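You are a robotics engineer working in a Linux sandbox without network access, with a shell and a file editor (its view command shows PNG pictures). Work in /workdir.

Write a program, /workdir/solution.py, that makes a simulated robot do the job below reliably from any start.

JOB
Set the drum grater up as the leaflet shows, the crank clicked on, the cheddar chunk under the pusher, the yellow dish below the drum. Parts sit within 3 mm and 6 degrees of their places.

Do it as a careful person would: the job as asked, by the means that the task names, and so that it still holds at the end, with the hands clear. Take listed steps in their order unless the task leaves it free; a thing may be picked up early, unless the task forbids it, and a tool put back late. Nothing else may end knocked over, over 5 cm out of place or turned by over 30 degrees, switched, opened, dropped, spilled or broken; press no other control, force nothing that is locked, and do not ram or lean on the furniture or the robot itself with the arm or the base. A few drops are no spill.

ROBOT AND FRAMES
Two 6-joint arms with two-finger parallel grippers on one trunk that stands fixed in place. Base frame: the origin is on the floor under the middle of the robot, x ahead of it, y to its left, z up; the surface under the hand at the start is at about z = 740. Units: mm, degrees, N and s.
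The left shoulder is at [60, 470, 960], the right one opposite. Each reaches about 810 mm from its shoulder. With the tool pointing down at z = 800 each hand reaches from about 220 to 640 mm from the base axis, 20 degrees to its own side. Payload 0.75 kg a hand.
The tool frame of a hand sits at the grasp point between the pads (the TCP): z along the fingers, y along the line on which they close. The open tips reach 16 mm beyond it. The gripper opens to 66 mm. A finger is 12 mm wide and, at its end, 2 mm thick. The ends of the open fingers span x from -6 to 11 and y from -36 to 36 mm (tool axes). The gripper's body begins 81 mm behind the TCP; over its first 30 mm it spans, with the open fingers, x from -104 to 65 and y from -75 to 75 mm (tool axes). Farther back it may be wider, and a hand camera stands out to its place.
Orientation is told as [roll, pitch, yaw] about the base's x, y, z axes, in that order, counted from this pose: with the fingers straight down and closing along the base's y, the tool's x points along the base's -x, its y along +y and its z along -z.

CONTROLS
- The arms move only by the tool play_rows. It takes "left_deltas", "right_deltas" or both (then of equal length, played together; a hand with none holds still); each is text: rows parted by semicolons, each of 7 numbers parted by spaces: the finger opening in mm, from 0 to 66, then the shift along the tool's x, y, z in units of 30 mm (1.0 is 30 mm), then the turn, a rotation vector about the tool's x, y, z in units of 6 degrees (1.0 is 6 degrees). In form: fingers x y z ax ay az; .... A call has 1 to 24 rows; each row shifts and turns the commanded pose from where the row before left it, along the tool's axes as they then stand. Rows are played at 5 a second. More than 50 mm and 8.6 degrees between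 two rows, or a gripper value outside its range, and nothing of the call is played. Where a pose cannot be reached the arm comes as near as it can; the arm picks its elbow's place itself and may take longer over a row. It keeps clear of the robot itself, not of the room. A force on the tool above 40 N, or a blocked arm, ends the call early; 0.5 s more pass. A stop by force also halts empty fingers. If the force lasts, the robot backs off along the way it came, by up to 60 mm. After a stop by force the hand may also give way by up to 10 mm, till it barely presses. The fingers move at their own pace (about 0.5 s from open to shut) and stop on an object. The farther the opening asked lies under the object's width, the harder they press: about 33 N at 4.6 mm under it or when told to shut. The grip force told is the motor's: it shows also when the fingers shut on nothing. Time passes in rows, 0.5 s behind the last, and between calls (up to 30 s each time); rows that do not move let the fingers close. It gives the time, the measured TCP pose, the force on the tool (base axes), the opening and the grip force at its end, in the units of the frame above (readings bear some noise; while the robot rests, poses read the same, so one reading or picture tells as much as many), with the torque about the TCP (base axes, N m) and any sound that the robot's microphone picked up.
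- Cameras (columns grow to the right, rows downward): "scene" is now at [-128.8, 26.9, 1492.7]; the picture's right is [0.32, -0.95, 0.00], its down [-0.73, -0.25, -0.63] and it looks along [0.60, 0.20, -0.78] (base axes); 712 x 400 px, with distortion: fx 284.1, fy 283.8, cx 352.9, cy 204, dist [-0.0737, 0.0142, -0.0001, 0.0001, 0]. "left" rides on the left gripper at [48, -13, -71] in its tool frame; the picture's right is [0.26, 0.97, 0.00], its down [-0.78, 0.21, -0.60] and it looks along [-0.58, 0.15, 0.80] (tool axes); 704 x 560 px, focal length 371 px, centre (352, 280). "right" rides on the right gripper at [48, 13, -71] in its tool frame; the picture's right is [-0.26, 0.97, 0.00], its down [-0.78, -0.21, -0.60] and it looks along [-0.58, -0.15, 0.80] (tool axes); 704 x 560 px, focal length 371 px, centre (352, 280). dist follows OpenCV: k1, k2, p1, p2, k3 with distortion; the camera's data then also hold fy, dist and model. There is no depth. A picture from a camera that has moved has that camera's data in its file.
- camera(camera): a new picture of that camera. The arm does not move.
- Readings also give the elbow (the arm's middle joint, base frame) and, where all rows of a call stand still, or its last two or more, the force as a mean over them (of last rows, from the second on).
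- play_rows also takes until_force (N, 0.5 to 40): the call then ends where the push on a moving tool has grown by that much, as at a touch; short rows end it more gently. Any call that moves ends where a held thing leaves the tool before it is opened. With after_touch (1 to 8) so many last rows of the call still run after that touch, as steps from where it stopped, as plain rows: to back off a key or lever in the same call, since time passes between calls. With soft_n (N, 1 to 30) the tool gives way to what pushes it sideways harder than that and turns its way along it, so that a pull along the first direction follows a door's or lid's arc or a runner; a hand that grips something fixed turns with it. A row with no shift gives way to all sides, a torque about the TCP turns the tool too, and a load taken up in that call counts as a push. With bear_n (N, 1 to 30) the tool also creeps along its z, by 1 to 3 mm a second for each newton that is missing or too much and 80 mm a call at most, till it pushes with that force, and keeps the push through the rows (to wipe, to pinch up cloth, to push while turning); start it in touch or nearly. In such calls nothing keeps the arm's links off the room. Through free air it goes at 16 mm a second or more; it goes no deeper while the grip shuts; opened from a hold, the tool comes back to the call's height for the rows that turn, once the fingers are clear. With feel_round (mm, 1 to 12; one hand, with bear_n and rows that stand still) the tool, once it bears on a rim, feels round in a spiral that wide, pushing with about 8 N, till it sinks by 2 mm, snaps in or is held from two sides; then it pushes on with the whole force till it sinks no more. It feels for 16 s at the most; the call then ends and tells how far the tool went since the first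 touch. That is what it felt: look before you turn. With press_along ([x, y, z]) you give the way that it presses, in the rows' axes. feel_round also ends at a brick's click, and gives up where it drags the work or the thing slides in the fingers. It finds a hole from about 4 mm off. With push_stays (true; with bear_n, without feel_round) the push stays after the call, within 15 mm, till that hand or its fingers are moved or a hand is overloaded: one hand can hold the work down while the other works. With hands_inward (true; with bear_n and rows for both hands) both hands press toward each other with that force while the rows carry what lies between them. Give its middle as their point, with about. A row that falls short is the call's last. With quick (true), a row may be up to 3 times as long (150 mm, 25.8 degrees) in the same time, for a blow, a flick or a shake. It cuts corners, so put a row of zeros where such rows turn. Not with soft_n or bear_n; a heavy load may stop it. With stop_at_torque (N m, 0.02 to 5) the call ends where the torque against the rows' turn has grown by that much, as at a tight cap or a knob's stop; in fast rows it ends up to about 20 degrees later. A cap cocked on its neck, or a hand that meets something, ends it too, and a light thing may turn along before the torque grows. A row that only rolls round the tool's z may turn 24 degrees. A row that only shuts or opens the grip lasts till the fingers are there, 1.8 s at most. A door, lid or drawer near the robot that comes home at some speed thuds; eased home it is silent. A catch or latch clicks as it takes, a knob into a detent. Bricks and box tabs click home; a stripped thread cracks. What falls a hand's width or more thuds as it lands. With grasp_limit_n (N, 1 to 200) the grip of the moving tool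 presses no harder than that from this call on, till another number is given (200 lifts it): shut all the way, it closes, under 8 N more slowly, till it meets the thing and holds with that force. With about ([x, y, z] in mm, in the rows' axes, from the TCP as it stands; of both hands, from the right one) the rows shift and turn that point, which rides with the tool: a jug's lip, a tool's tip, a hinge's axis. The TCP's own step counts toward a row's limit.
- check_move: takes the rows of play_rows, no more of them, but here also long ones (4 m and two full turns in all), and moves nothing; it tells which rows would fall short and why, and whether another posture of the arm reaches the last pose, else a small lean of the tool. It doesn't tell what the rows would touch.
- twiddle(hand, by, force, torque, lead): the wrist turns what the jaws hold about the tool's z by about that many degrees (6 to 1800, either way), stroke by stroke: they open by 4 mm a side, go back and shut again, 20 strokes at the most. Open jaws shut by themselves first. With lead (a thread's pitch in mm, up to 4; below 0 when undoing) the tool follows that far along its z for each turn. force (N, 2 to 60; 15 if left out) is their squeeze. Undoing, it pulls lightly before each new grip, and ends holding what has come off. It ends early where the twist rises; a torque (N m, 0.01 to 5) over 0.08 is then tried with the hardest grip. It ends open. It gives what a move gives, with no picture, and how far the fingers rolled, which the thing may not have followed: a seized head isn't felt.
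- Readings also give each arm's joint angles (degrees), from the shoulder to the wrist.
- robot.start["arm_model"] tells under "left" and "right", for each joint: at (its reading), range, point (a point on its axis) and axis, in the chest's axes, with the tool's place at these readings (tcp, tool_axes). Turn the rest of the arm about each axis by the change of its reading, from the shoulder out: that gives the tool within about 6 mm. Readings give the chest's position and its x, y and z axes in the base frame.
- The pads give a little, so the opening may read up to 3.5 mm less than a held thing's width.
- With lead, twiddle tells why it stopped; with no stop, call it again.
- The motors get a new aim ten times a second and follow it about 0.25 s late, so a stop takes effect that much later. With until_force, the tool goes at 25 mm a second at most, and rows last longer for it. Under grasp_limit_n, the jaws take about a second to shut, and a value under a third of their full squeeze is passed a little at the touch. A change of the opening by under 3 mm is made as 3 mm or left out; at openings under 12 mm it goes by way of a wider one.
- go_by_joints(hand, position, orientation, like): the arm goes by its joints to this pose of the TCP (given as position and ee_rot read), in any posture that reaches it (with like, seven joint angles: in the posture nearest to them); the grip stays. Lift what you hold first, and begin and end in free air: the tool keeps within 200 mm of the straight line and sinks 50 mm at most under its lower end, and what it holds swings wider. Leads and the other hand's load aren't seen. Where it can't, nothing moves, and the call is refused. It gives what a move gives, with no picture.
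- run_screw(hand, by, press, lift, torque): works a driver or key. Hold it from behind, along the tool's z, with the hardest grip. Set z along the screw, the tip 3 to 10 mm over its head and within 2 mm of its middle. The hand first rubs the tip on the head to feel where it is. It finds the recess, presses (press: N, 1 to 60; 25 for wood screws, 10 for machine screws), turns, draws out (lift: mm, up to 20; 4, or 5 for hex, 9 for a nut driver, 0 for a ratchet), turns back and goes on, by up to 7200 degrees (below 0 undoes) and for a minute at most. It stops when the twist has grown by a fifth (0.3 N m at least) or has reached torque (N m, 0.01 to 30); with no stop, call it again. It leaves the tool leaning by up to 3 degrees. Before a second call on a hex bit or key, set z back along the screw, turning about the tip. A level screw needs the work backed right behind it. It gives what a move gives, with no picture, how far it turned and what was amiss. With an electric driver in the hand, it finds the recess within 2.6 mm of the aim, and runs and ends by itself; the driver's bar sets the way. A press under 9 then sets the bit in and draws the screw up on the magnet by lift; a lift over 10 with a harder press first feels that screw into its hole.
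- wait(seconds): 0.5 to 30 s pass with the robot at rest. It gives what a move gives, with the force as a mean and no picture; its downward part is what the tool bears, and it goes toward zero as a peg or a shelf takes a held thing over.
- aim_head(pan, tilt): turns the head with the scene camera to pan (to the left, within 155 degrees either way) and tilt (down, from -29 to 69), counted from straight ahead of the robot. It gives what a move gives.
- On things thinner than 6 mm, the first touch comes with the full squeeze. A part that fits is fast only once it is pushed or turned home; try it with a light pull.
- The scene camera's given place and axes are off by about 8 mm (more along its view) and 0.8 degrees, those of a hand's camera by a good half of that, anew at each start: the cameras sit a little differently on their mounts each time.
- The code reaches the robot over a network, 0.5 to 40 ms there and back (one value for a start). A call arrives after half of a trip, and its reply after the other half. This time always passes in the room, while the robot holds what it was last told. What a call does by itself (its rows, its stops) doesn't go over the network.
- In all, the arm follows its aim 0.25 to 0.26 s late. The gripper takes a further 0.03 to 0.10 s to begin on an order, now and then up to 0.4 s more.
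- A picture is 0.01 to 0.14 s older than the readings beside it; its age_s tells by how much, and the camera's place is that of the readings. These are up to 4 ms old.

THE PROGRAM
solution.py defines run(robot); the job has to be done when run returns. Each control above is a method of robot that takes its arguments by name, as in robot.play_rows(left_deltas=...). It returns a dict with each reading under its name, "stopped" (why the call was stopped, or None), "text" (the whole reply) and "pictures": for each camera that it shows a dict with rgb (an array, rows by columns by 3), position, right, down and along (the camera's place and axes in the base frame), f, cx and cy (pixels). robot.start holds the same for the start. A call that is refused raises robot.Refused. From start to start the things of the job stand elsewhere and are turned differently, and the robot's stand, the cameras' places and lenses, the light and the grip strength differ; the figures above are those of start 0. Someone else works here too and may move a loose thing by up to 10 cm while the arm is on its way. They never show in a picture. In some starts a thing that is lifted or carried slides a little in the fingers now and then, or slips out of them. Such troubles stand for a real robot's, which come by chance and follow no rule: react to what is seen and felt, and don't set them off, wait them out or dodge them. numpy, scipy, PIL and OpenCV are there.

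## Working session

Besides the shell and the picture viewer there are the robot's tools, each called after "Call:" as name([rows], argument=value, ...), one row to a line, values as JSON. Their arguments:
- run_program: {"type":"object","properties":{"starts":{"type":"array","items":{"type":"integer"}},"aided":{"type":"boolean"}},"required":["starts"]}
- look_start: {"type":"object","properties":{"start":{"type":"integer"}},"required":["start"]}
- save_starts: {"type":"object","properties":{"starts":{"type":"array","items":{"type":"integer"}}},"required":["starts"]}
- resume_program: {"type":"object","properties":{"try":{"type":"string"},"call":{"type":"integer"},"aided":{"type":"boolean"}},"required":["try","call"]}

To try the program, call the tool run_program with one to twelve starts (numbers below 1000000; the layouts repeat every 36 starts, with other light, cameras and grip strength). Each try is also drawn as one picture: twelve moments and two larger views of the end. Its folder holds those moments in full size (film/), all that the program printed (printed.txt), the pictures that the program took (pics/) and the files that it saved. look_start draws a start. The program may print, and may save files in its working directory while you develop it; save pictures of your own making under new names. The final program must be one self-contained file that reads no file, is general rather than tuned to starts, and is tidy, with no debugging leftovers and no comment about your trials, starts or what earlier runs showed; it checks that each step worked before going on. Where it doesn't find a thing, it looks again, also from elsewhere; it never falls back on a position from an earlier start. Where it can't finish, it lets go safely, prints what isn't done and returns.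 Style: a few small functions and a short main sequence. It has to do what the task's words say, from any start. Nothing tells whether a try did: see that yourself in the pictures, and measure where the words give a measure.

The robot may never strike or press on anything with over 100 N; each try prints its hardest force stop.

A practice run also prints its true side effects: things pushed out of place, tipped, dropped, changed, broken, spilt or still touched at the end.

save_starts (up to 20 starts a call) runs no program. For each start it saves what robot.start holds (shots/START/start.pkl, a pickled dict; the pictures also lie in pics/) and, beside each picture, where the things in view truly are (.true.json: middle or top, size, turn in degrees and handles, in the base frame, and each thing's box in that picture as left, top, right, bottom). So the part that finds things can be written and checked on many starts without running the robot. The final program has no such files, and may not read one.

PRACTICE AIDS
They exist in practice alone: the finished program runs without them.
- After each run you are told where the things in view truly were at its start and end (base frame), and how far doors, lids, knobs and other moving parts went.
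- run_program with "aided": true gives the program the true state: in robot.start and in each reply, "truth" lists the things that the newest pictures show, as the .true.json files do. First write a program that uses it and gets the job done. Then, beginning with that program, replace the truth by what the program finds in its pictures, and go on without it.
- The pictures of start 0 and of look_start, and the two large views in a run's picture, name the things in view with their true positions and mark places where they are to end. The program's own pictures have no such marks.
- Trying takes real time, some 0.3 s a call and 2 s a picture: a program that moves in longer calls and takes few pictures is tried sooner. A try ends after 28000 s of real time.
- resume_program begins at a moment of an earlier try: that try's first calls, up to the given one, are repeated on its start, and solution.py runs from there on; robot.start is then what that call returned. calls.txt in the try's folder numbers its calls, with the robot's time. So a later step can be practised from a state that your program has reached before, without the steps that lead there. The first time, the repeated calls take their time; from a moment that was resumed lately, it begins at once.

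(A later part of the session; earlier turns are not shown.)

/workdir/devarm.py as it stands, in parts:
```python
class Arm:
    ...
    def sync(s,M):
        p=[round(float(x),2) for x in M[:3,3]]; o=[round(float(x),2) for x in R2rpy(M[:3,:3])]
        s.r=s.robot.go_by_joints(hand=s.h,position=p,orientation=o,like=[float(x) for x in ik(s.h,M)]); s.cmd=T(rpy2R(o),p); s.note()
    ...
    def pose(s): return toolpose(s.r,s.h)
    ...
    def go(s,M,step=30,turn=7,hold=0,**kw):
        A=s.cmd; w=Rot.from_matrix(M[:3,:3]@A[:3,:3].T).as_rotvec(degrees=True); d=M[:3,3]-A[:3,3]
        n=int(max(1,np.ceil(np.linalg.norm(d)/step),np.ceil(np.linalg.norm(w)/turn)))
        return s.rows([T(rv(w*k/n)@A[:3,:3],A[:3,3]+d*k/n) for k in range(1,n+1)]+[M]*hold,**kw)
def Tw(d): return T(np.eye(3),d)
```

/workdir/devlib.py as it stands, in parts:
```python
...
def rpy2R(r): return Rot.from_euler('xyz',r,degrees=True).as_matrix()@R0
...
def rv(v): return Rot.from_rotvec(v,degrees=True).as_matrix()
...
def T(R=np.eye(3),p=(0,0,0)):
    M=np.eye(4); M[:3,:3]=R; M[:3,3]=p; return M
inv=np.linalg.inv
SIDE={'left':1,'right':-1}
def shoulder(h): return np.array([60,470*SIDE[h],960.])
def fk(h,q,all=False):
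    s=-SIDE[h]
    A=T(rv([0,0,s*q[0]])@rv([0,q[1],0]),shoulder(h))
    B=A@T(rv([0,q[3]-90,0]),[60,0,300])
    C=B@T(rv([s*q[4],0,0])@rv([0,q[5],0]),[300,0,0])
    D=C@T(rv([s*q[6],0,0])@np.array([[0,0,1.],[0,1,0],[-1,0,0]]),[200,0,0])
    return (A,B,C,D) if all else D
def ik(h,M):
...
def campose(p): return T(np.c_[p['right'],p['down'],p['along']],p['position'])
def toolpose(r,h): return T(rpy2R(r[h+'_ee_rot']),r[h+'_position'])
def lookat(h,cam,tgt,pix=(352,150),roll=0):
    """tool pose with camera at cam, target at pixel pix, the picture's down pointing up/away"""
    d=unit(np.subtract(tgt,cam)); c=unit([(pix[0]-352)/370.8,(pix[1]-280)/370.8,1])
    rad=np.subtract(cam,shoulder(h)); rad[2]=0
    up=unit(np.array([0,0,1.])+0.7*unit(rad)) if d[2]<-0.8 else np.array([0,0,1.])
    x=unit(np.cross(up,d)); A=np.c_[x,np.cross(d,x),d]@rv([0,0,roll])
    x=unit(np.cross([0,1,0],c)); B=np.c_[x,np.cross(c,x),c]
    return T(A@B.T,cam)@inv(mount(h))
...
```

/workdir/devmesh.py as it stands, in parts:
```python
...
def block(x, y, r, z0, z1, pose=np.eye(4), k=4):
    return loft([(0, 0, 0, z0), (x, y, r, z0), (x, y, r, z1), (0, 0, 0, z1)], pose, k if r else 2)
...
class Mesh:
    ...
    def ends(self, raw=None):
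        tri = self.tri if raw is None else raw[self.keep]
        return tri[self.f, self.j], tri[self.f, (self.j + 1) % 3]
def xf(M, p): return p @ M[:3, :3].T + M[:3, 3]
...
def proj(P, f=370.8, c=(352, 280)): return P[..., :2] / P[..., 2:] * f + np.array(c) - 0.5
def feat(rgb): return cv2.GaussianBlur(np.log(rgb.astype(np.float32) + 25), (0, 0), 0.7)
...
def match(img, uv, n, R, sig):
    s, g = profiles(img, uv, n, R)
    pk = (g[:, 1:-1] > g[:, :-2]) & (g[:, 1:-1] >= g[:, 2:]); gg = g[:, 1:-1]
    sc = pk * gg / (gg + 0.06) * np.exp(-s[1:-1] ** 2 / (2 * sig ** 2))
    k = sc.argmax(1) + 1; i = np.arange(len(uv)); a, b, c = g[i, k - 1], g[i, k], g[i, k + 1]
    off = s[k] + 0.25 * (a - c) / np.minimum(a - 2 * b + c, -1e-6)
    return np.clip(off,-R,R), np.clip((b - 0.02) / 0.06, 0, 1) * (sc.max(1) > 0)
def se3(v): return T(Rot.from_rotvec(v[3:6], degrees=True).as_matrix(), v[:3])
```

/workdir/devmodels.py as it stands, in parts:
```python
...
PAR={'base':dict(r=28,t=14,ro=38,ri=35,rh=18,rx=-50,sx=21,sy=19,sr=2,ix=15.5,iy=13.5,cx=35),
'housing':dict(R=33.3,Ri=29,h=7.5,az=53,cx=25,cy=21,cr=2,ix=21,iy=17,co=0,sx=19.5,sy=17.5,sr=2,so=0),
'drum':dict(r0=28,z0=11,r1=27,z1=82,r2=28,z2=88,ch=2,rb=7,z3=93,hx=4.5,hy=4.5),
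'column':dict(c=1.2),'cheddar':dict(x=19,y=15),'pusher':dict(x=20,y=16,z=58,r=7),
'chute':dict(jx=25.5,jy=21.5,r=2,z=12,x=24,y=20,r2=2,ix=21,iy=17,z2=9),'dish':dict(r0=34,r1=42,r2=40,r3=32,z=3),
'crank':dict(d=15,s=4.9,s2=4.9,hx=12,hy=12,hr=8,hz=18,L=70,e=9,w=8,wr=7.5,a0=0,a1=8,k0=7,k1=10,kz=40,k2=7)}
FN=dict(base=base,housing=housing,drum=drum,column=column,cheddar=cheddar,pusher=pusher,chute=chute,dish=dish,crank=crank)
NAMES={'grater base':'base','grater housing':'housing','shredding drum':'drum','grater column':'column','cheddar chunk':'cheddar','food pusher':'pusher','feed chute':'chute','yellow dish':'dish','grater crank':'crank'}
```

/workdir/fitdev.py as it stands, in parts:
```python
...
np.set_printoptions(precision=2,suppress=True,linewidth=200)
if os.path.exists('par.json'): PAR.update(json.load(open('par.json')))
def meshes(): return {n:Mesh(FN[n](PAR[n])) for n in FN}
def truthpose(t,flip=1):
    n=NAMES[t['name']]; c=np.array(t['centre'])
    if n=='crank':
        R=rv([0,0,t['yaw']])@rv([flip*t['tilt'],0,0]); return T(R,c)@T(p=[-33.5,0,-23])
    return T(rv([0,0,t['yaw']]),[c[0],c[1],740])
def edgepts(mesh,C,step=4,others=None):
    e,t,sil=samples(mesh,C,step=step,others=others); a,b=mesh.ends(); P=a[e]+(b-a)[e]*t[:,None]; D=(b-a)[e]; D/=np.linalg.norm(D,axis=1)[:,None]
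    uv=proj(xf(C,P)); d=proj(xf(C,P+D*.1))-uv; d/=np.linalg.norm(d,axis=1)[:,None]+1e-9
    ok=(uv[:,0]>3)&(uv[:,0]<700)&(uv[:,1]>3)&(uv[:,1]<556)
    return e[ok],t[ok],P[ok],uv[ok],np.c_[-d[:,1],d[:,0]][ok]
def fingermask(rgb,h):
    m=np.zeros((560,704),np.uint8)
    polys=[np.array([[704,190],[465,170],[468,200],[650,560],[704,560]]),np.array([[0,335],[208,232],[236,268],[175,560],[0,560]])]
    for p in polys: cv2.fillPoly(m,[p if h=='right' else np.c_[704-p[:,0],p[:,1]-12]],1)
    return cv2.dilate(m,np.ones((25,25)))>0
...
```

View /workdir/v/a.png

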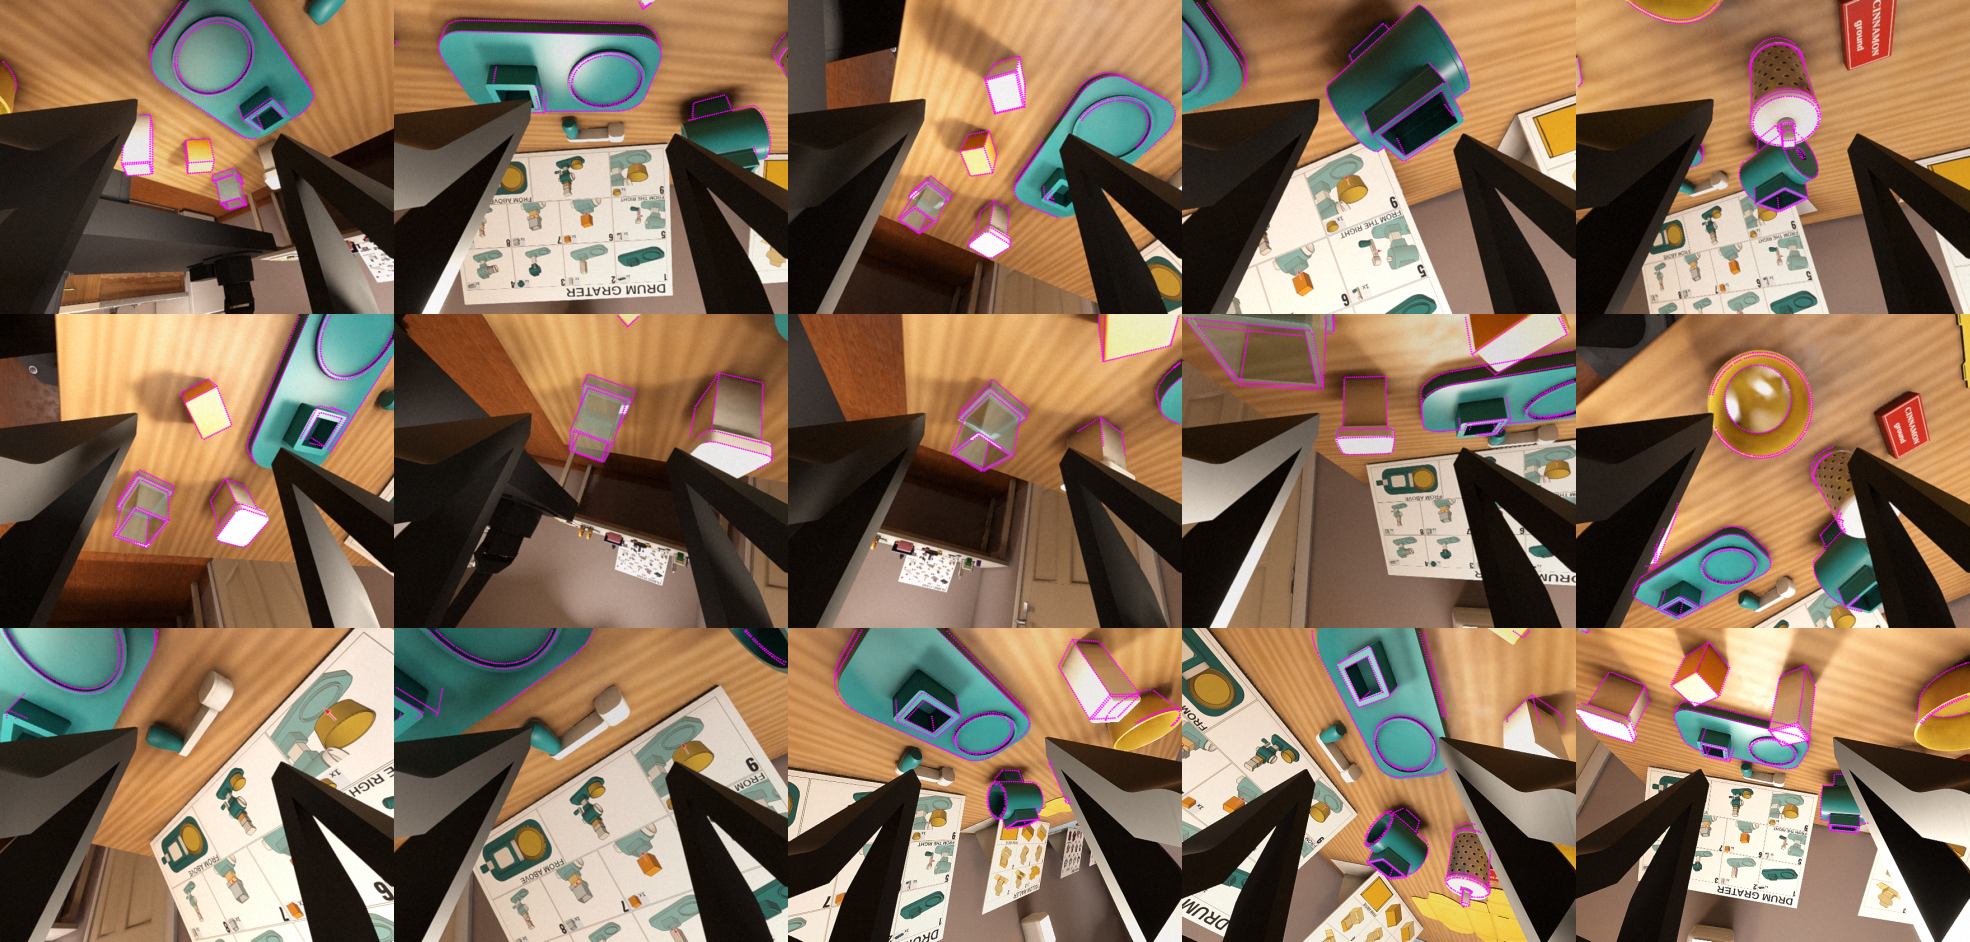

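```bash
cd /workdir; cat > ba.py <<'E'
from fitdev import *
import scipy.sparse as sp, scipy.sparse.linalg as sl, sys
D=pickle.load(open('D.pkl','rb')); MS=meshes()
OB={}
for o in D:
    o['img']=feat(o['pic']['rgb']); o['fm']=fingermask(o['pic']['rgb'],o['h']); o['keys']=[]
    for t in o['truth']:
        if t['name'] not in NAMES: continue
        k=(o['s'],NAMES[t['name']],tuple(t['centre'])); o['keys'].append(k)
        if k not in OB: OB[k]=dict(t=t,W0=truthpose(t))
def quality(o,n,W,R=4):
    e,t,P,uv,nn=edgepts(MS[n],o['C']@W); ok=~o['fm'][uv[:,1].astype(int),uv[:,0].astype(int)]
    if ok.sum()<20: return 0
    off,w=match(o['img'],uv[ok],nn[ok],R,R/2); return np.sum(w*(abs(off)<2.5))
for k,b in OB.items():
    if k[1]=='crank':
        t=b['t']; c=[T(rv([0,0,t['yaw']+a])@rv([f*t['tilt'],0,0])@rv([0,0,b2]),t['centre'])@T(p=[-33.5,0,-23]) for a in(0,180) for f in(1,-1) for b2 in (0,)]
        q=[sum(quality(o,'crank',W) for o in D if k in o['keys'] and o['n']=='crank') for W in c]; b['W0']=c[np.argmax(q)]; print(k,np.round(q))
    b['W']=b['W0'].copy()
if os.path.exists('OB.pkl'):
    for k,b in pickle.load(open('OB.pkl','rb')).items(): OB[k]['W']=b['W']
keys=list(OB); pk=[(n,a) for n in PAR for a in PAR[n]]; nv=len(D)*6; no=len(keys)*6; N=nv+no+len(pk)
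for R,sig in eval(sys.argv[1]):
    MS=meshes(); raws={}
    for n,a in pk:
        p=dict(PAR[n]); p[a]+=.01; raws[n,a]=MS[n].ends(np.concatenate(FN[n](p)))
    H=np.zeros((N,N)); g=np.zeros(N); st={}
    for i,o in enumerate(D):
        ks=[k for k in o['keys'] if xf(o['C'],OB[k]['W'][:3,3])[2]>60]; tr={k:xf(o['C']@OB[k]['W'],MS[k[1]].tri) for k in ks}; qq=[]
        for k in ks:
            n=k[1]; C=o['C']@OB[k]['W']; dist=np.linalg.norm(C[:3,3])
            oth=[tr[j] for j in ks if j!=k and np.linalg.norm((o['C']@OB[j]['W'])[:3,3])<dist+60]
            e,t,P,uv,nn=edgepts(MS[n],C,others=np.concatenate(oth) if oth else None); ok=~o['fm'][uv[:,1].astype(int),uv[:,0].astype(int)]
            if ok.sum()<20: continue
            e,t,P,uv,nn=e[ok],t[ok],P[ok],uv[ok],nn[ok]
            off,w=match(o['img'],uv,nn,R,sig); d=lambda Q:np.sum((proj(Q)-uv)*nn,1)/.01
            J=[d(xf(se3(np.eye(6)[j]*.01)@C,P)) for j in range(6)]+[d(xf(C@se3(np.eye(6)[j]*.01),P)) for j in range(6)]
            idx=list(range(i*6,i*6+6))+list(range(nv+keys.index(k)*6,nv+keys.index(k)*6+6))
            for a in PAR[n]:
                A,B=raws[n,a]; J.append(d(xf(C,A[e]+(B-A)[e]*t[:,None]))*(dist<300)); idx.append(nv+no+pk.index((n,a)))
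            J=np.stack(J,1); ww=w/(1+(off/(sig*.4))**2)
            H[np.ix_(idx,idx)]+=J.T@(J*ww[:,None]); g[idx]+=J.T@(ww*off); qq.append(w*(abs(off)<.7))
            if dist<300: st.setdefault(n,[]).append(qq[-1])
        o['q']=np.concatenate(qq).mean() if qq else 0; o['H']=H[i*6:i*6+6,i*6:i*6+6].copy()
    pr=np.r_[np.full(nv,.2),np.zeros(no),np.full(len(pk),20.)]
    for j,k in enumerate(keys):
        E=inv(OB[k]['W'])@OB[k]['W0']; e=np.r_[E[:3,3],Rot.from_matrix(E[:3,:3]).as_rotvec(degrees=True)]
        w=np.array([30,30,3000,3000,3000,30.]) if k[1]!='crank' else np.full(6,.1)
        if k[1]=='crank' and k[0]==12: w=np.array([.1,.1,3000,3000,3000,.1])
        s=slice(nv+j*6,nv+j*6+6); pr[s]=w; g[s]+=w*e
    x=np.linalg.solve(H+np.diag(pr),g)
    for i,o in enumerate(D): o['C']=se3(x[i*6:i*6+6])@o['C']
    for j,k in enumerate(keys): OB[k]['W']=OB[k]['W']@se3(x[nv+j*6:nv+j*6+6])
    for j,(n,a) in enumerate(pk): PAR[n][a]=round(float(PAR[n][a]+np.clip(x[nv+no+j]*1.3,-1,1)),2)
    print(R,{n:round(float(np.concatenate(v).mean()),2) for n,v in st.items()})
for n in PAR: print(n,PAR[n])
json.dump(PAR,open('par.json','w')); pickle.dump(OB,open('OB.pkl','wb'))
for o in D: del o['img'],o['fm']
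pickle.dump(D,open('D.pkl','wb'))
E
cat > ov.py <<'E'
from fitdev import *
import sys
D=pickle.load(open('D.pkl','rb')); OB=pickle.load(open('OB.pkl','rb')); MS=meshes(); ims=[]
for a in sys.argv[2:]:
    n,i=a.split(':'); o=[o for o in D if o['n']==n and any(k[1]==n for k in o['keys'])][int(i)]; k=[k for k in o['keys'] if k[1]==n][0]
    uv=edgepts(MS[n],o['C']@OB[k]['W'],step=3)[3]; c=(uv.min(0)+uv.max(0))/2; h=max(uv.max(0)-uv.min(0))/2+8; sc=240/h
    im=cv2.warpAffine(o['pic']['rgb'][...,::-1].copy(),np.array([[-sc,0,240+sc*c[0]],[0,-sc,240+sc*c[1]]]),(480,480),flags=cv2.INTER_CUBIC); im=(255*(im/255.)**.7).astype(np.uint8)
    for u in uv: cv2.circle(im,tuple(np.round((240-(u-c)*sc)*16).astype(int)),14,(255,0,255),-1,cv2.LINE_AA,4)
    ims.append(im)
c=int(sys.argv[1]); cv2.imwrite('v/a.png',np.vstack([np.hstack(ims[i:i+c]) for i in range(0,len(ims),c)]))
E
time python3 ba.py "[(8,4)]*3+[(6,3)]*3+[(4,2)]*4" && python3 ov.py 4 base:1 base:4 housing:0 housing:2 drum:0 drum:3 chute:0 chute:2 crank:0 crank:2 crank:9 crank:11 dish:0 dish:2 pusher:0 column:1
```

```text
(24, 'crank', (310.0, 2.0, 752.0)) [723. 365. 343. 445.]
(15, 'crank', (588.0, 86.0, 752.0)) [302. 187. 209. 215.]
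(12, 'crank', (567.0, -52.0, 763.0)) [497. 497. 332. 332.]
8 {'drum': 0.32, 'base': 0.42, 'cheddar': 0.37, 'chute': 0.48, 'column': 0.44, 'pusher': 0.4, 'housing': 0.51, 'crank': 0.16, 'dish': 0.43}
8 {'drum': 0.33, 'base': 0.44, 'cheddar': 0.47, 'chute': 0.51, 'column': 0.45, 'pusher': 0.45, 'housing': 0.58, 'crank': 0.2, 'dish': 0.48}
8 {'drum': 0.32, 'base': 0.45, 'cheddar': 0.47, 'chute': 0.51, 'column': 0.45, 'pusher': 0.51, 'housing': 0.6, 'crank': 0.28, 'dish': 0.49}
6 {'drum': 0.34, 'base': 0.46, 'cheddar': 0.48, 'chute': 0.52, 'column': 0.44, 'pusher': 0.54, 'housing': 0.64, 'crank': 0.36, 'dish': 0.49}
6 {'drum': 0.36, 'base': 0.47, 'cheddar': 0.49, 'chute': 0.52, 'column': 0.44, 'pusher': 0.55, 'housing': 0.66, 'crank': 0.41, 'dish': 0.5}
6 {'drum': 0.37, 'base': 0.48, 'cheddar': 0.5, 'chute': 0.53, 'column': 0.45, 'pusher': 0.57, 'housing': 0.67, 'crank': 0.43, 'dish': 0.5}
4 {'drum': 0.39, 'base': 0.48, 'cheddar': 0.52, 'chute': 0.53, 'column': 0.46, 'pusher': 0.58, 'housing': 0.68, 'crank': 0.46, 'dish': 0.49}
4 {'drum': 0.41, 'base': 0.49, 'cheddar': 0.52, 'chute': 0.54, 'column': 0.47, 'pusher': 0.58, 'housing': 0.69, 'dish': 0.51, 'crank': 0.46}
4 {'drum': 0.43, 'base': 0.49, 'cheddar': 0.53, 'chute': 0.54, 'column': 0.48, 'pusher': 0.59, 'housing': 0.69, 'crank': 0.47, 'dish': 0.52}
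4 {'drum': 0.45, 'base': 0.5, 'cheddar': 0.53, 'chute': 0.54, 'column': 0.49, 'pusher': 0.59, 'housing': 0.69, 'crank': 0.48, 'dish': 0.54}
base {'r': 29.4, 't': 14.78, 'ro': 38.76, 'ri': 36.3, 'rh': 17.14, 'rx': -50.08, 'sx': 21.32, 'sy': 20.06, 'sr': 4.36, 'ix': 14.91, 'iy': 12.97, 'cx': 37.97}
housing {'R': 32.91, 'Ri': 28.59, 'h': 8.09, 'az': 54.83, 'cx': 24.93, 'cy': 20.91, 'cr': 3.19, 'ix': 20.88, 'iy': 16.73, 'co': -0.08, 'sx': 20.56, 'sy': 18.82, 'sr': 1.47, 'so': -0.16}
drum {'r0': 28.06, 'z0': 14.01, 'r1': 27.82, 'z1': 83.66, 'r2': 28.22, 'z2': 89.71, 'ch': 1.76, 'rb': 7.23, 'z3': 95.12, 'hx': 4.68, 'hy': 4.44}
column {'c': 0.83}
cheddar {'x': 18.29, 'y': 14.55}
pusher {'x': 20.23, 'y': 16.09, 'z': 56.05, 'r': 7.27}
chute {'jx': 25.82, 'jy': 23.99, 'r': 3.04, 'z': 12.61, 'x': 24.37, 'y': 20.37, 'r2': 2.7, 'ix': 21.11, 'iy': 17.14, 'z2': 12.0}
dish {'r0': 34.26, 'r1': 42.83, 'r2': 41.29, 'r3': 32.43, 'z': 4.31}
crank {'d': 15.0, 's': 5.6, 's2': 5.8, 'hx': 12.17, 'hy': 12.19, 'hr': 8.08, 'hz': 18.9, 'L': 69.03, 'e': 9.76, 'w': 9.15, 'wr': 8.72, 'a0': -0.29, 'a1': 8.98, 'k0': 7.73, 'k1': 10.97, 'kz': 39.27, 'k2': 8.03}
real	0m43.704s
user	1m17.399s
sys	0m6.142s
```

View /workdir/v/a.png

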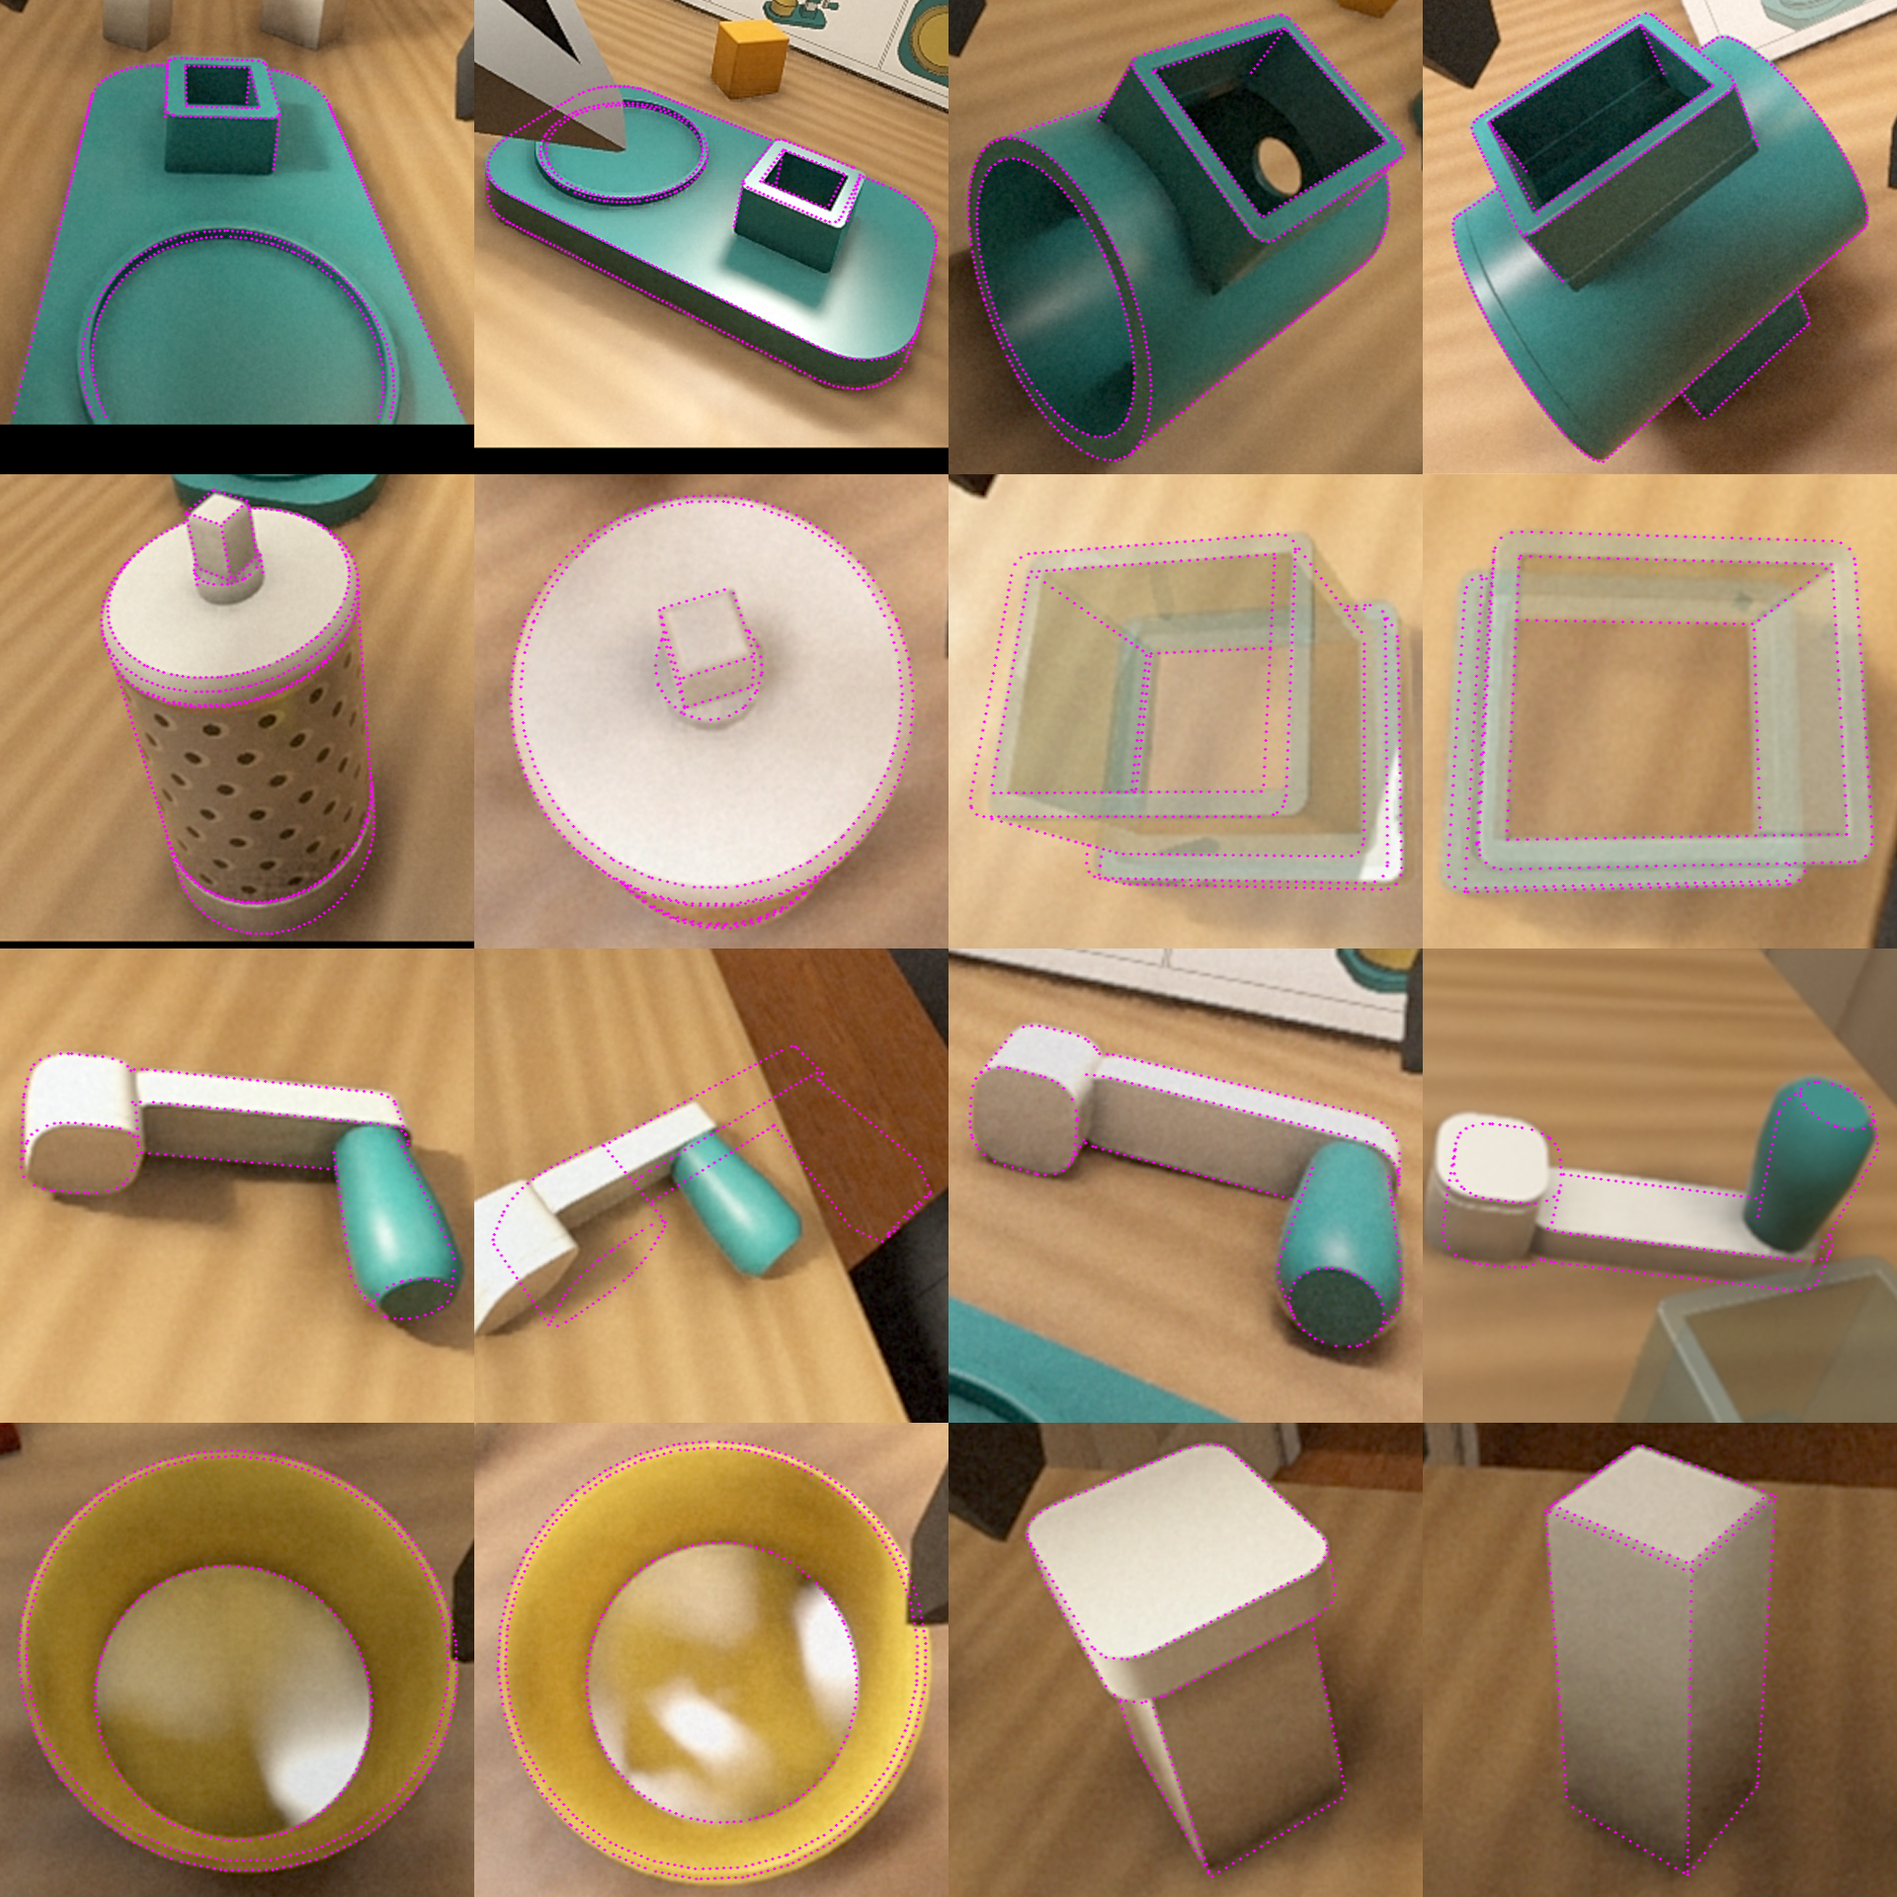

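```bash
cd /workdir; cat > kin.py <<'E'
from fitdev import *
import sys
D=pickle.load(open('D.pkl','rb'))
def log6(E): return np.r_[E[:3,3],Rot.from_matrix(E[:3,:3]).as_rotvec(degrees=True)]
def ad(M):
    R,p=M[:3,:3],M[:3,3]; K=np.array([[0,-p[2],p[1]],[p[2],0,-p[0]],[-p[1],p[0],0]])*np.pi/180
    return np.block([[R,K@R],[np.zeros((3,3)),R]])
J6=[0,1,3,4,5,6]
def axes(h,q):
    A,B,C,Dm=fk(h,q,True); s=-SIDE[h]
    return [(shoulder(h),np.array([0,0,s])),(A[:3,3],A[:3,1]),(B[:3,3],B[:3,1]),(C[:3,3],s*B[:3,0]),(C[:3,3],C[:3,1]),(C[:3,3],s*C[:3,0])],(A,B,C,Dm)
def grav(h,q):
    ax,(A,B,C,Dm)=axes(h,q); ms=[(1,xf(A,np.array([20,0,200.])),.8),(2,xf(B,np.array([150,0,0.])),.6),(4,xf(C,np.array([40,0,0.])),.2),(5,xf(Dm,np.array([-10,0,-110.])),.7)]
    return np.array([sum(np.cross(c-p,[0,0,-9.81e-3*m])@a for k,c,m in ms if k>=j) for j,(p,a) in enumerate(ax)])
def design(o,feats):
    h=o['h']; Tm=toolpose(o['r'],h); q=ik(h,Tm); ax,fr=axes(h,q); Cn=inv(campose(o['pic']))
    Cn=inv(Tm@MT[h])
    Jq=np.stack([ad(Cn)@np.r_[np.cross(p,a)*np.pi/180,a] for p,a in ax],1); g=grav(h,q); dq=(ik(h,o['cmd'])-q)[J6]
    cols=[Jq,np.eye(6)]; sig=[[.5,.7,1,3,3,4],[4,4,4,.5,.5,.5]]
    if 'g' in feats: cols.append(Jq[:,1:]*g[1:]); sig.append([.2,.3,1,1,3])
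    if 'sg' in feats: cols.append(Jq[:,1:]*np.tanh(g[1:]/np.array([.3,.2,.1,.1,.05]))); sig.append([.5,.5,1,1,1])
    if 'b' in feats: cols.append(Jq*np.tanh(dq/.3)); sig.append([.3]*6)
    if 'base' in feats: cols.append(ad(Cn@T(p=shoulder(h)))); sig.append([2,2,2,.3,.3,.3])
    if 'len' in feats: cols.append(np.stack([np.r_[Cn[:3,:3]@v,0,0,0] for v in (fr[0][:3,2],fr[1][:3,0],fr[1][:3,1])],1)); sig.append([2,2,2])
    if 'sc' in feats: cols.append(Jq*np.radians(q[J6]-[45,30,80,0,60,0])); sig.append([.5]*6)
    if 'ecc' in feats: cols+= [Jq*np.sin(np.radians(q[J6])),Jq*np.cos(np.radians(q[J6]))]; sig+=[[.5]*6]*2
    if 'ecc2' in feats: cols+= [Jq*np.sin(2*np.radians(q[J6])),Jq*np.cos(2*np.radians(q[J6]))]; sig+=[[.5]*6]*2
    return np.hstack(cols),np.concatenate(sig),log6(Cn@inv(o['C'])),Cn,Jq,g,dq,q
MT={h:np.array(m) for h,m in dict(left=[[0.2558,-0.7757,-0.5769,48],[0.9667,0.2051,0.1529,-12.7],[0,-0.5968,0.8024,-71],[0,0,0,1]],right=[[-0.2558,-0.7757,-0.5769,48],[0.9667,-0.2051,-0.1529,12.7],[0,-0.5968,0.8024,-71],[0,0,0,1]]).items()}
for h in MT: MT[h][:3,:3]=Rot.from_matrix(MT[h][:3,:3]).as_matrix()
def fitall(feats,verbose=0,reinit=False):
    loo=[]
    for s in (24,15,12):
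        for h in SIDE:
            V=[o for o in D if o['s']==s and o['h']==h]; X=[design(o,feats) for o in V]; w=np.array([o['q']>.3 for o in V])*1.+1e-4
            Ws=[inv(inv(o['H']/20+np.eye(6)*1e-3)+np.diag([.3,.3,.3,.1,.1,.1])**2) for o in V]
            def solve(w):
                return np.linalg.solve(sum(k*x[0].T@W@x[0] for x,W,k in zip(X,Ws,w))+np.diag(X[0][1]**-2.),sum(k*x[0].T@W@x[2] for x,W,k in zip(X,Ws,w)))
            for it in range(15):
                th=solve(w); r=np.array([x[2]-x[0]@th for x in X]); m=np.array([e@W@e for e,W in zip(r,Ws)]); w=1/(1+m/(3*np.median(m)))**2
            for i,o in enumerate(V):
                w2=w.copy(); w2[i]=0; e=X[i][2]-X[i][0]@solve(w2); o['res']=e
                loo.append(ad(MT[h])@e)
                if verbose>1: print(o['n'],round(o['q'],2),'res q',np.linalg.solve(X[i][4],r[i]),'tool',ad(MT[h])@r[i],'g',X[i][5][3:],'dq',X[i][6])
                if reinit and (w[i]<.4 or o['q']<.3 or reinit=='all'): o['C']=inv(se3(X[i][0]@th))@X[i][3]
            if verbose: print(s,h,th)
    print(feats,np.median(np.abs(loo),0)*1.48)
if __name__=='__main__':
    for f in ([],['g'],['sg'],['b'],['base'],['len'],['sc'],['ecc'],['g','sg'],['g','sg','b'],['g','sg','b','ecc'],['g','sg','b','base','len','ecc']): fitall(f)
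    fitall(['g','sg','b'],1,reinit=True); pickle.dump(D,open('D.pkl','wb'))
E
python3 kin.py; python3 ba.py "[(8,4)]*2+[(6,3)]*3+[(4,2)]*4" | tail -10; python3 kin.py
```

```text
[] [1.62 1.43 1.51 0.47 0.37 0.27]
['g'] [1.49 1.53 1.25 0.45 0.37 0.24]
['sg'] [1.64 1.36 1.5  0.44 0.39 0.25]
['b'] [1.81 1.51 1.49 0.47 0.37 0.27]
['base'] [1.06 0.85 0.97 0.31 0.3  0.22]
['len'] [1.66 1.36 1.51 0.4  0.27 0.23]
['sc'] [1.64 1.37 1.21 0.44 0.39 0.25]
['ecc'] [1.58 1.32 1.26 0.44 0.37 0.29]
['g', 'sg'] [1.55 1.52 1.27 0.45 0.4  0.23]
['g', 'sg', 'b'] [1.64 1.55 1.31 0.46 0.39 0.24]
['g', 'sg', 'b', 'ecc'] [1.61 1.27 1.32 0.44 0.41 0.26]
['g', 'sg', 'b', 'base', 'len', 'ecc'] [1.1  1.01 1.01 0.4  0.29 0.2 ]
24 left [-0.55  0.64 -0.88  0.27  2.46 -2.12  5.85 -1.98  3.54  0.25 -0.26 -0.25 -0.05  0.02 -0.94  1.64 -0.06  0.32 -0.22  0.11 -0.38 -0.1   0.03  0.03  0.06 -0.11 -0.05 -0.06]
24 right [-1.41  0.61 -0.51  2.76  2.26  0.42  0.34  0.65 -7.47  0.27  0.29  0.22 -0.06  0.03  0.77  1.21  0.19  0.31 -0.13 -0.27 -0.36  0.17 -0.05 -0.01  0.17  0.05 -0.09 -0.06]
15 left [ 0.48  0.    0.09 -1.26  0.27 -2.59 -5.36 -0.73  2.    0.33  0.22  0.3   0.01 -0.13 -0.68  0.3   0.14  0.    0.02  0.08 -0.12  0.19  0.01 -0.11 -0.05 -0.1  -0.01  0.04]
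15 right [ 1.63 -0.03 -0.   -3.62 -1.26 -2.45  3.89 -5.05 -4.61  0.04 -0.27 -0.31 -0.02  0.03  0.57 -0.3   0.14 -0.02 -0.    0.14 -0.03  0.32  0.02  0.02 -0.01  0.32 -0.02  0.04]
12 left [-0.7   0.89 -0.19  0.54  3.11  0.9   5.29  4.85  6.77  0.4   0.19  0.03 -0.04 -0.4  -0.71  0.26  0.    0.46 -0.05  0.16 -0.04  0.13  0.02 -0.21  0.11  0.26  0.1   0.01]
12 right [ 0.57  0.79  0.43 -2.14  1.15 -2.36 -1.18  5.86  5.26  0.12  0.11  0.05 -0.03 -0.48 -0.63 -0.4  -0.06  0.4   0.11 -0.08  0.12 -0.08 -0.01  0.06 -0.05 -0.15 -0.14  0.07]
['g', 'sg', 'b'] [1.64 1.55 1.31 0.46 0.39 0.24]
4 {'drum': 0.52, 'base': 0.69, 'cheddar': 0.58, 'chute': 0.66, 'column': 0.6, 'pusher': 0.72, 'housing': 0.64, 'crank': 0.75, 'dish': 0.67}
base {'r': 29.83, 't': 15.55, 'ro': 38.85, 'ri': 36.36, 'rh': 17.25, 'rx': -50.03, 'sx': 22.2, 'sy': 20.21, 'sr': 3.85, 'ix': 15.07, 'iy': 13.09, 'cx': 40.05}
housing {'R': 32.8, 'Ri': 28.25, 'h': 8.06, 'az': 54.85, 'cx': 24.82, 'cy': 20.88, 'cr': 3.17, 'ix': 20.81, 'iy': 16.69, 'co': 0.18, 'sx': 20.64, 'sy': 18.81, 'sr': 1.91, 'so': -0.3}
drum {'r0': 27.78, 'z0': 14.74, 'r1': 27.76, 'z1': 84.36, 'r2': 28.11, 'z2': 90.34, 'ch': 1.8, 'rb': 7.31, 'z3': 95.77, 'hx': 4.66, 'hy': 4.58}
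column {'c': 0.98}
cheddar {'x': 18.37, 'y': 14.46}
pusher {'x': 20.22, 'y': 16.03, 'z': 56.06, 'r': 7.18}
chute {'jx': 25.88, 'jy': 24.58, 'r': 3.2, 'z': 11.61, 'x': 24.46, 'y': 20.5, 'r2': 2.97, 'ix': 21.17, 'iy': 17.16, 'z2': 12.22}
dish {'r0': 34.16, 'r1': 43.18, 'r2': 41.6, 'r3': 32.43, 'z': 4.59}
crank {'d': 15.0, 's': 5.64, 's2': 5.76, 'hx': 12.2, 'hy': 12.09, 'hr': 8.08, 'hz': 19.0, 'L': 68.3, 'e': 10.33, 'w': 9.1, 'wr': 8.89, 'a0': -0.12, 'a1': 9.14, 'k0': 8.34, 'k1': 11.24, 'kz': 39.85, 'k2': 8.04}
[] [0.95 0.76 0.85 0.24 0.23 0.16]
['g'] [0.82 0.83 1.   0.26 0.24 0.14]
['sg'] [0.9  0.89 0.86 0.23 0.23 0.15]
['b'] [0.89 0.86 0.9  0.26 0.23 0.16]
['base'] [0.5  0.44 0.51 0.17 0.14 0.09]
['len'] [0.95 0.67 0.75 0.18 0.14 0.12]
['sc'] [0.74 0.93 0.75 0.24 0.24 0.16]
['ecc'] [0.8  0.84 0.73 0.23 0.24 0.15]
['g', 'sg'] [0.83 0.85 0.96 0.26 0.25 0.13]
['g', 'sg', 'b'] [0.87 0.92 0.92 0.28 0.23 0.13]
['g', 'sg', 'b', 'ecc'] [0.87 0.85 0.71 0.25 0.27 0.14]
['g', 'sg', 'b', 'base', 'len', 'ecc'] [0.48 0.52 0.53 0.19 0.14 0.1 ]
24 left [-0.55  0.77 -0.87  0.3   2.44 -2.13  6.27 -0.89  2.87  0.28 -0.33 -0.31 -0.06 -0.   -0.92  1.24 -0.04  0.39 -0.22  0.09 -0.31  0.01  0.05  0.04  0.04 -0.08 -0.01 -0.04]
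24 right [-1.41  0.19  0.57  2.68  2.15  0.36 -0.82 -0.87 -6.3   0.28  0.51  0.4  -0.01 -0.26 -0.07  0.39  0.1   0.1   0.14 -0.03 -0.07 -0.06  0.02  0.28  0.11 -0.09 -0.16 -0.11]
15 left [ 0.46  0.01  0.04 -1.28  0.28 -2.66 -5.49 -0.96  2.04  0.27  0.21  0.3   0.01 -0.1  -0.29  0.14  0.06  0.    0.01  0.01 -0.08  0.01  0.01 -0.08  0.   -0.02  0.    0.02]
15 right [ 1.58 -0.15 -0.09 -3.67 -1.38 -2.44  4.37 -4.87 -4.44  0.08 -0.26 -0.32 -0.01  0.11  0.62 -0.36  0.09 -0.08 -0.02  0.05 -0.01  0.21 -0.02  0.02 -0.01  0.21 -0.03  0.02]
12 left [-0.72  0.57 -0.44  0.46  2.97  0.86  5.64  4.16  8.25  0.49  0.03 -0.09 -0.01 -0.26 -1.18  0.35  0.02  0.29 -0.11  0.16 -0.08  0.08  0.   -0.29  0.03  0.18  0.12  0.02]
12 right [ 0.51  0.15  0.01 -2.11  1.13 -2.55 -1.02  4.97  7.9   0.23  0.11  0.05  0.03 -0.2  -0.73 -0.45  0.1   0.08  0.    0.04  0.05  0.21  0.    0.03  0.08 -0.09 -0.14  0.02]
['g', 'sg', 'b'] [0.87 0.92 0.92 0.28 0.23 0.13]
```

```bash
cd /workdir; cat > t.py <<'E'
from kin import *
fitall(['base','g'],0,reinit='all'); pickle.dump(D,open('D.pkl','wb'))
E
python3 t.py; python3 - <<'E'
import json; P=json.load(open('/workdir/par.json')); P['chute']['jy']=21.5; P['chute']['jx']=25.5; json.dump(P,open('/workdir/par.json','w'))
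E
python3 ba.py "[(4,2)]*4+[(3,1.5)]*4" | tail -10;  cat > t.py <<'E'
from kin import *
for f in ([],['g'],['sg'],['b'],['len'],['sc'],['ecc'],['ecc2'],['g','len'],['g','sg','b'],['g','ecc'],['g','ecc','len']): fitall(['base']+f)
fitall(['base','g'],1)
E
python3 t.py
```

```text
['base', 'g'] [0.41 0.46 0.33 0.11 0.12 0.08]
3 {'drum': 0.56, 'base': 0.71, 'cheddar': 0.6, 'chute': 0.69, 'column': 0.6, 'pusher': 0.7, 'housing': 0.64, 'crank': 0.76, 'dish': 0.6}
base {'r': 29.84, 't': 15.6, 'ro': 39.55, 'ri': 36.46, 'rh': 16.98, 'rx': -49.81, 'sx': 22.2, 'sy': 20.22, 'sr': 3.96, 'ix': 15.06, 'iy': 13.12, 'cx': 40.04}
housing {'R': 32.82, 'Ri': 28.21, 'h': 8.11, 'az': 54.86, 'cx': 24.83, 'cy': 20.81, 'cr': 2.97, 'ix': 20.86, 'iy': 16.62, 'co': 0.19, 'sx': 20.65, 'sy': 19.04, 'sr': 2.21, 'so': -0.13}
drum {'r0': 27.73, 'z0': 14.8, 'r1': 27.8, 'z1': 84.24, 'r2': 28.0, 'z2': 90.46, 'ch': 1.67, 'rb': 7.33, 'z3': 95.88, 'hx': 4.79, 'hy': 4.63}
column {'c': 1.0}
cheddar {'x': 18.37, 'y': 14.44}
pusher {'x': 20.18, 'y': 16.06, 'z': 56.13, 'r': 7.27}
chute {'jx': 25.56, 'jy': 21.73, 'r': 3.08, 'z': 11.67, 'x': 24.43, 'y': 20.46, 'r2': 2.84, 'ix': 21.14, 'iy': 17.15, 'z2': 12.11}
dish {'r0': 34.13, 'r1': 43.1, 'r2': 41.55, 'r3': 32.42, 'z': 4.57}
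crank {'d': 15.0, 's': 5.35, 's2': 5.79, 'hx': 12.17, 'hy': 12.13, 'hr': 8.04, 'hz': 18.99, 'L': 68.27, 'e': 10.32, 'w': 9.11, 'wr': 8.74, 'a0': -0.08, 'a1': 9.15, 'k0': 8.3, 'k1': 11.24, 'kz': 39.87, 'k2': 8.05}
['base'] [0.54 0.46 0.53 0.15 0.14 0.1 ]
['base', 'g'] [0.56 0.49 0.49 0.16 0.13 0.11]
['base', 'sg'] [0.58 0.48 0.52 0.16 0.13 0.09]
['base', 'b'] [0.53 0.48 0.54 0.16 0.14 0.09]
['base', 'len'] [0.52 0.45 0.5  0.15 0.13 0.1 ]
['base', 'sc'] [0.46 0.45 0.48 0.16 0.14 0.1 ]
['base', 'ecc'] [0.48 0.41 0.46 0.16 0.15 0.1 ]
['base', 'ecc2'] [0.44 0.46 0.51 0.16 0.15 0.11]
['base', 'g', 'len'] [0.51 0.44 0.48 0.15 0.14 0.1 ]
['base', 'g', 'sg', 'b'] [0.56 0.51 0.49 0.18 0.14 0.09]
['base', 'g', 'ecc'] [0.47 0.41 0.47 0.16 0.16 0.1 ]
['base', 'g', 'ecc', 'len'] [0.5  0.42 0.51 0.17 0.15 0.1 ]
24 left [-0.23  0.26 -0.23  0.43  2.38 -2.02  5.57 -1.36  1.97  0.21 -0.25 -0.24 -0.01 -0.07 -0.15 -0.04 -0.55  4.8  -0.24 -0.5   0.02  0.1   0.08]
24 right [-0.61 -0.12  0.49  2.66  1.93  0.88  1.44 -1.3  -6.22  0.28  0.27  0.2  -0.03 -0.05  0.14  0.02  0.02  7.59 -2.67  1.9   0.04  0.31 -0.22]
15 left [ 0.32  0.13  0.02 -1.27  0.25 -2.67 -5.43 -1.02  2.33  0.22  0.17  0.27  0.   -0.08 -0.08 -0.03  0.3  -0.15 -0.33  0.66  0.08  0.01 -0.11]
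15 right [ 0.93 -0.16 -0.18 -3.76 -1.39 -2.75  2.89 -4.07 -4.83  0.04 -0.18 -0.23 -0.01  0.06  0.19 -0.09  1.47 -3.99  2.04 -0.03 -0.11  0.11  0.33]
12 left [-0.3   0.46 -0.1   0.59  2.88  1.1   4.53  2.35  9.18  0.23  0.1  -0.03 -0.   -0.13 -0.29  0.08  0.03  5.75  0.42  1.27  0.06 -0.04  0.11]
12 right [ 0.45  0.04 -0.05 -2.2   1.13 -2.49 -0.87  3.84  7.89 -0.19  0.09  0.04 -0.   -0.05  0.11  0.09  0.6   2.76  1.4   1.21 -0.06  0.25  0.16]
['base', 'g'] [0.56 0.49 0.49 0.16 0.13 0.11]
```

```bash
cd /workdir; cat > p_hand.py <<'E'
def run(robot):
    L,R=Arm(robot,'left'),Arm(robot,'right'); out=[]
    L.sync(T(rpy2R([0,0,0]),[300,350,1050])); R.sync(T(rpy2R([0,0,0]),[350,-130,1020]))
    cam=np.array([350,130,1090.]); L.go(lookat('left',cam,[350,-130,1085],(352,170)),hold=2)
    for yaw,g in ((0,66),(90,66),(90,0),(45,30),(-90,66),(0,0)):
        R.g=g; R.go(T(rpy2R([0,0,yaw]),[350,-130,1020]),hold=3)
        p=robot.camera(camera='left'); p2=robot.camera(camera='right')
        out.append(dict(r=R.r,left=p['pictures']['left'],right=p2['pictures']['right']))
    for g in (10,20,40,50,66):
        R.g=L.g=g; L.go(L.cmd,hold=3); R.go(R.cmd,hold=3); p=robot.camera(camera='left'); p2=robot.camera(camera='right')
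        out.append(dict(r=R.r,left=p['pictures']['left'],right=p2['pictures']['right']))
    pickle.dump(out,open('hand.pkl','wb'))
    R.go(T(rpy2R([0,0,0]),[300,-350,1050]))
    M=T(rpy2R([0,-30,0]),[490,33,779]); M=T(rv([0,0,-90])@rpy2R([0,-35,0]),[490,33,779])
    print(ik('left',M))
    L.go(Tw([0,40,120])@M); L.go(M@Tw([0,0,-40]),hold=2); print(L.pose()[:3,3]); robot.camera(camera='left')
    L.go(M,hold=2); print(L.pose()[:3,3],L.r['left_force']); robot.camera(camera='left')
    L.g=0; L.go(M,hold=5); print(L.r['text']); robot.camera(camera='left')
    for k in range(4):
        L.go(Tw([0,0,8])@L.cmd,hold=3); print(L.pose()[:3,3],L.r['left_mean force'],L.r['left_wrist_torque'],L.r['left_finger_gap'],[t for t in robot.camera(camera='left')['truth'] if 'base' in t['name']])
    L.go(Tw([-70,0,0])@L.cmd,hold=3,step=10); L.go(rv4(45,L.cmd),turn=3);  L.go(Tw([0,0,-32])@L.cmd,hold=3,step=5); L.g=66; L.go(L.cmd,hold=3); L.go(Tw([0,0,150])@L.cmd)
    robot.camera(camera='scene')
def rv4(a,M): return T(rv([0,0,a])@M[:3,:3],M[:3,3])
E
cat devlib.py devarm.py devmesh.py p_hand.py > solution.py
```

```text
(no output)
```

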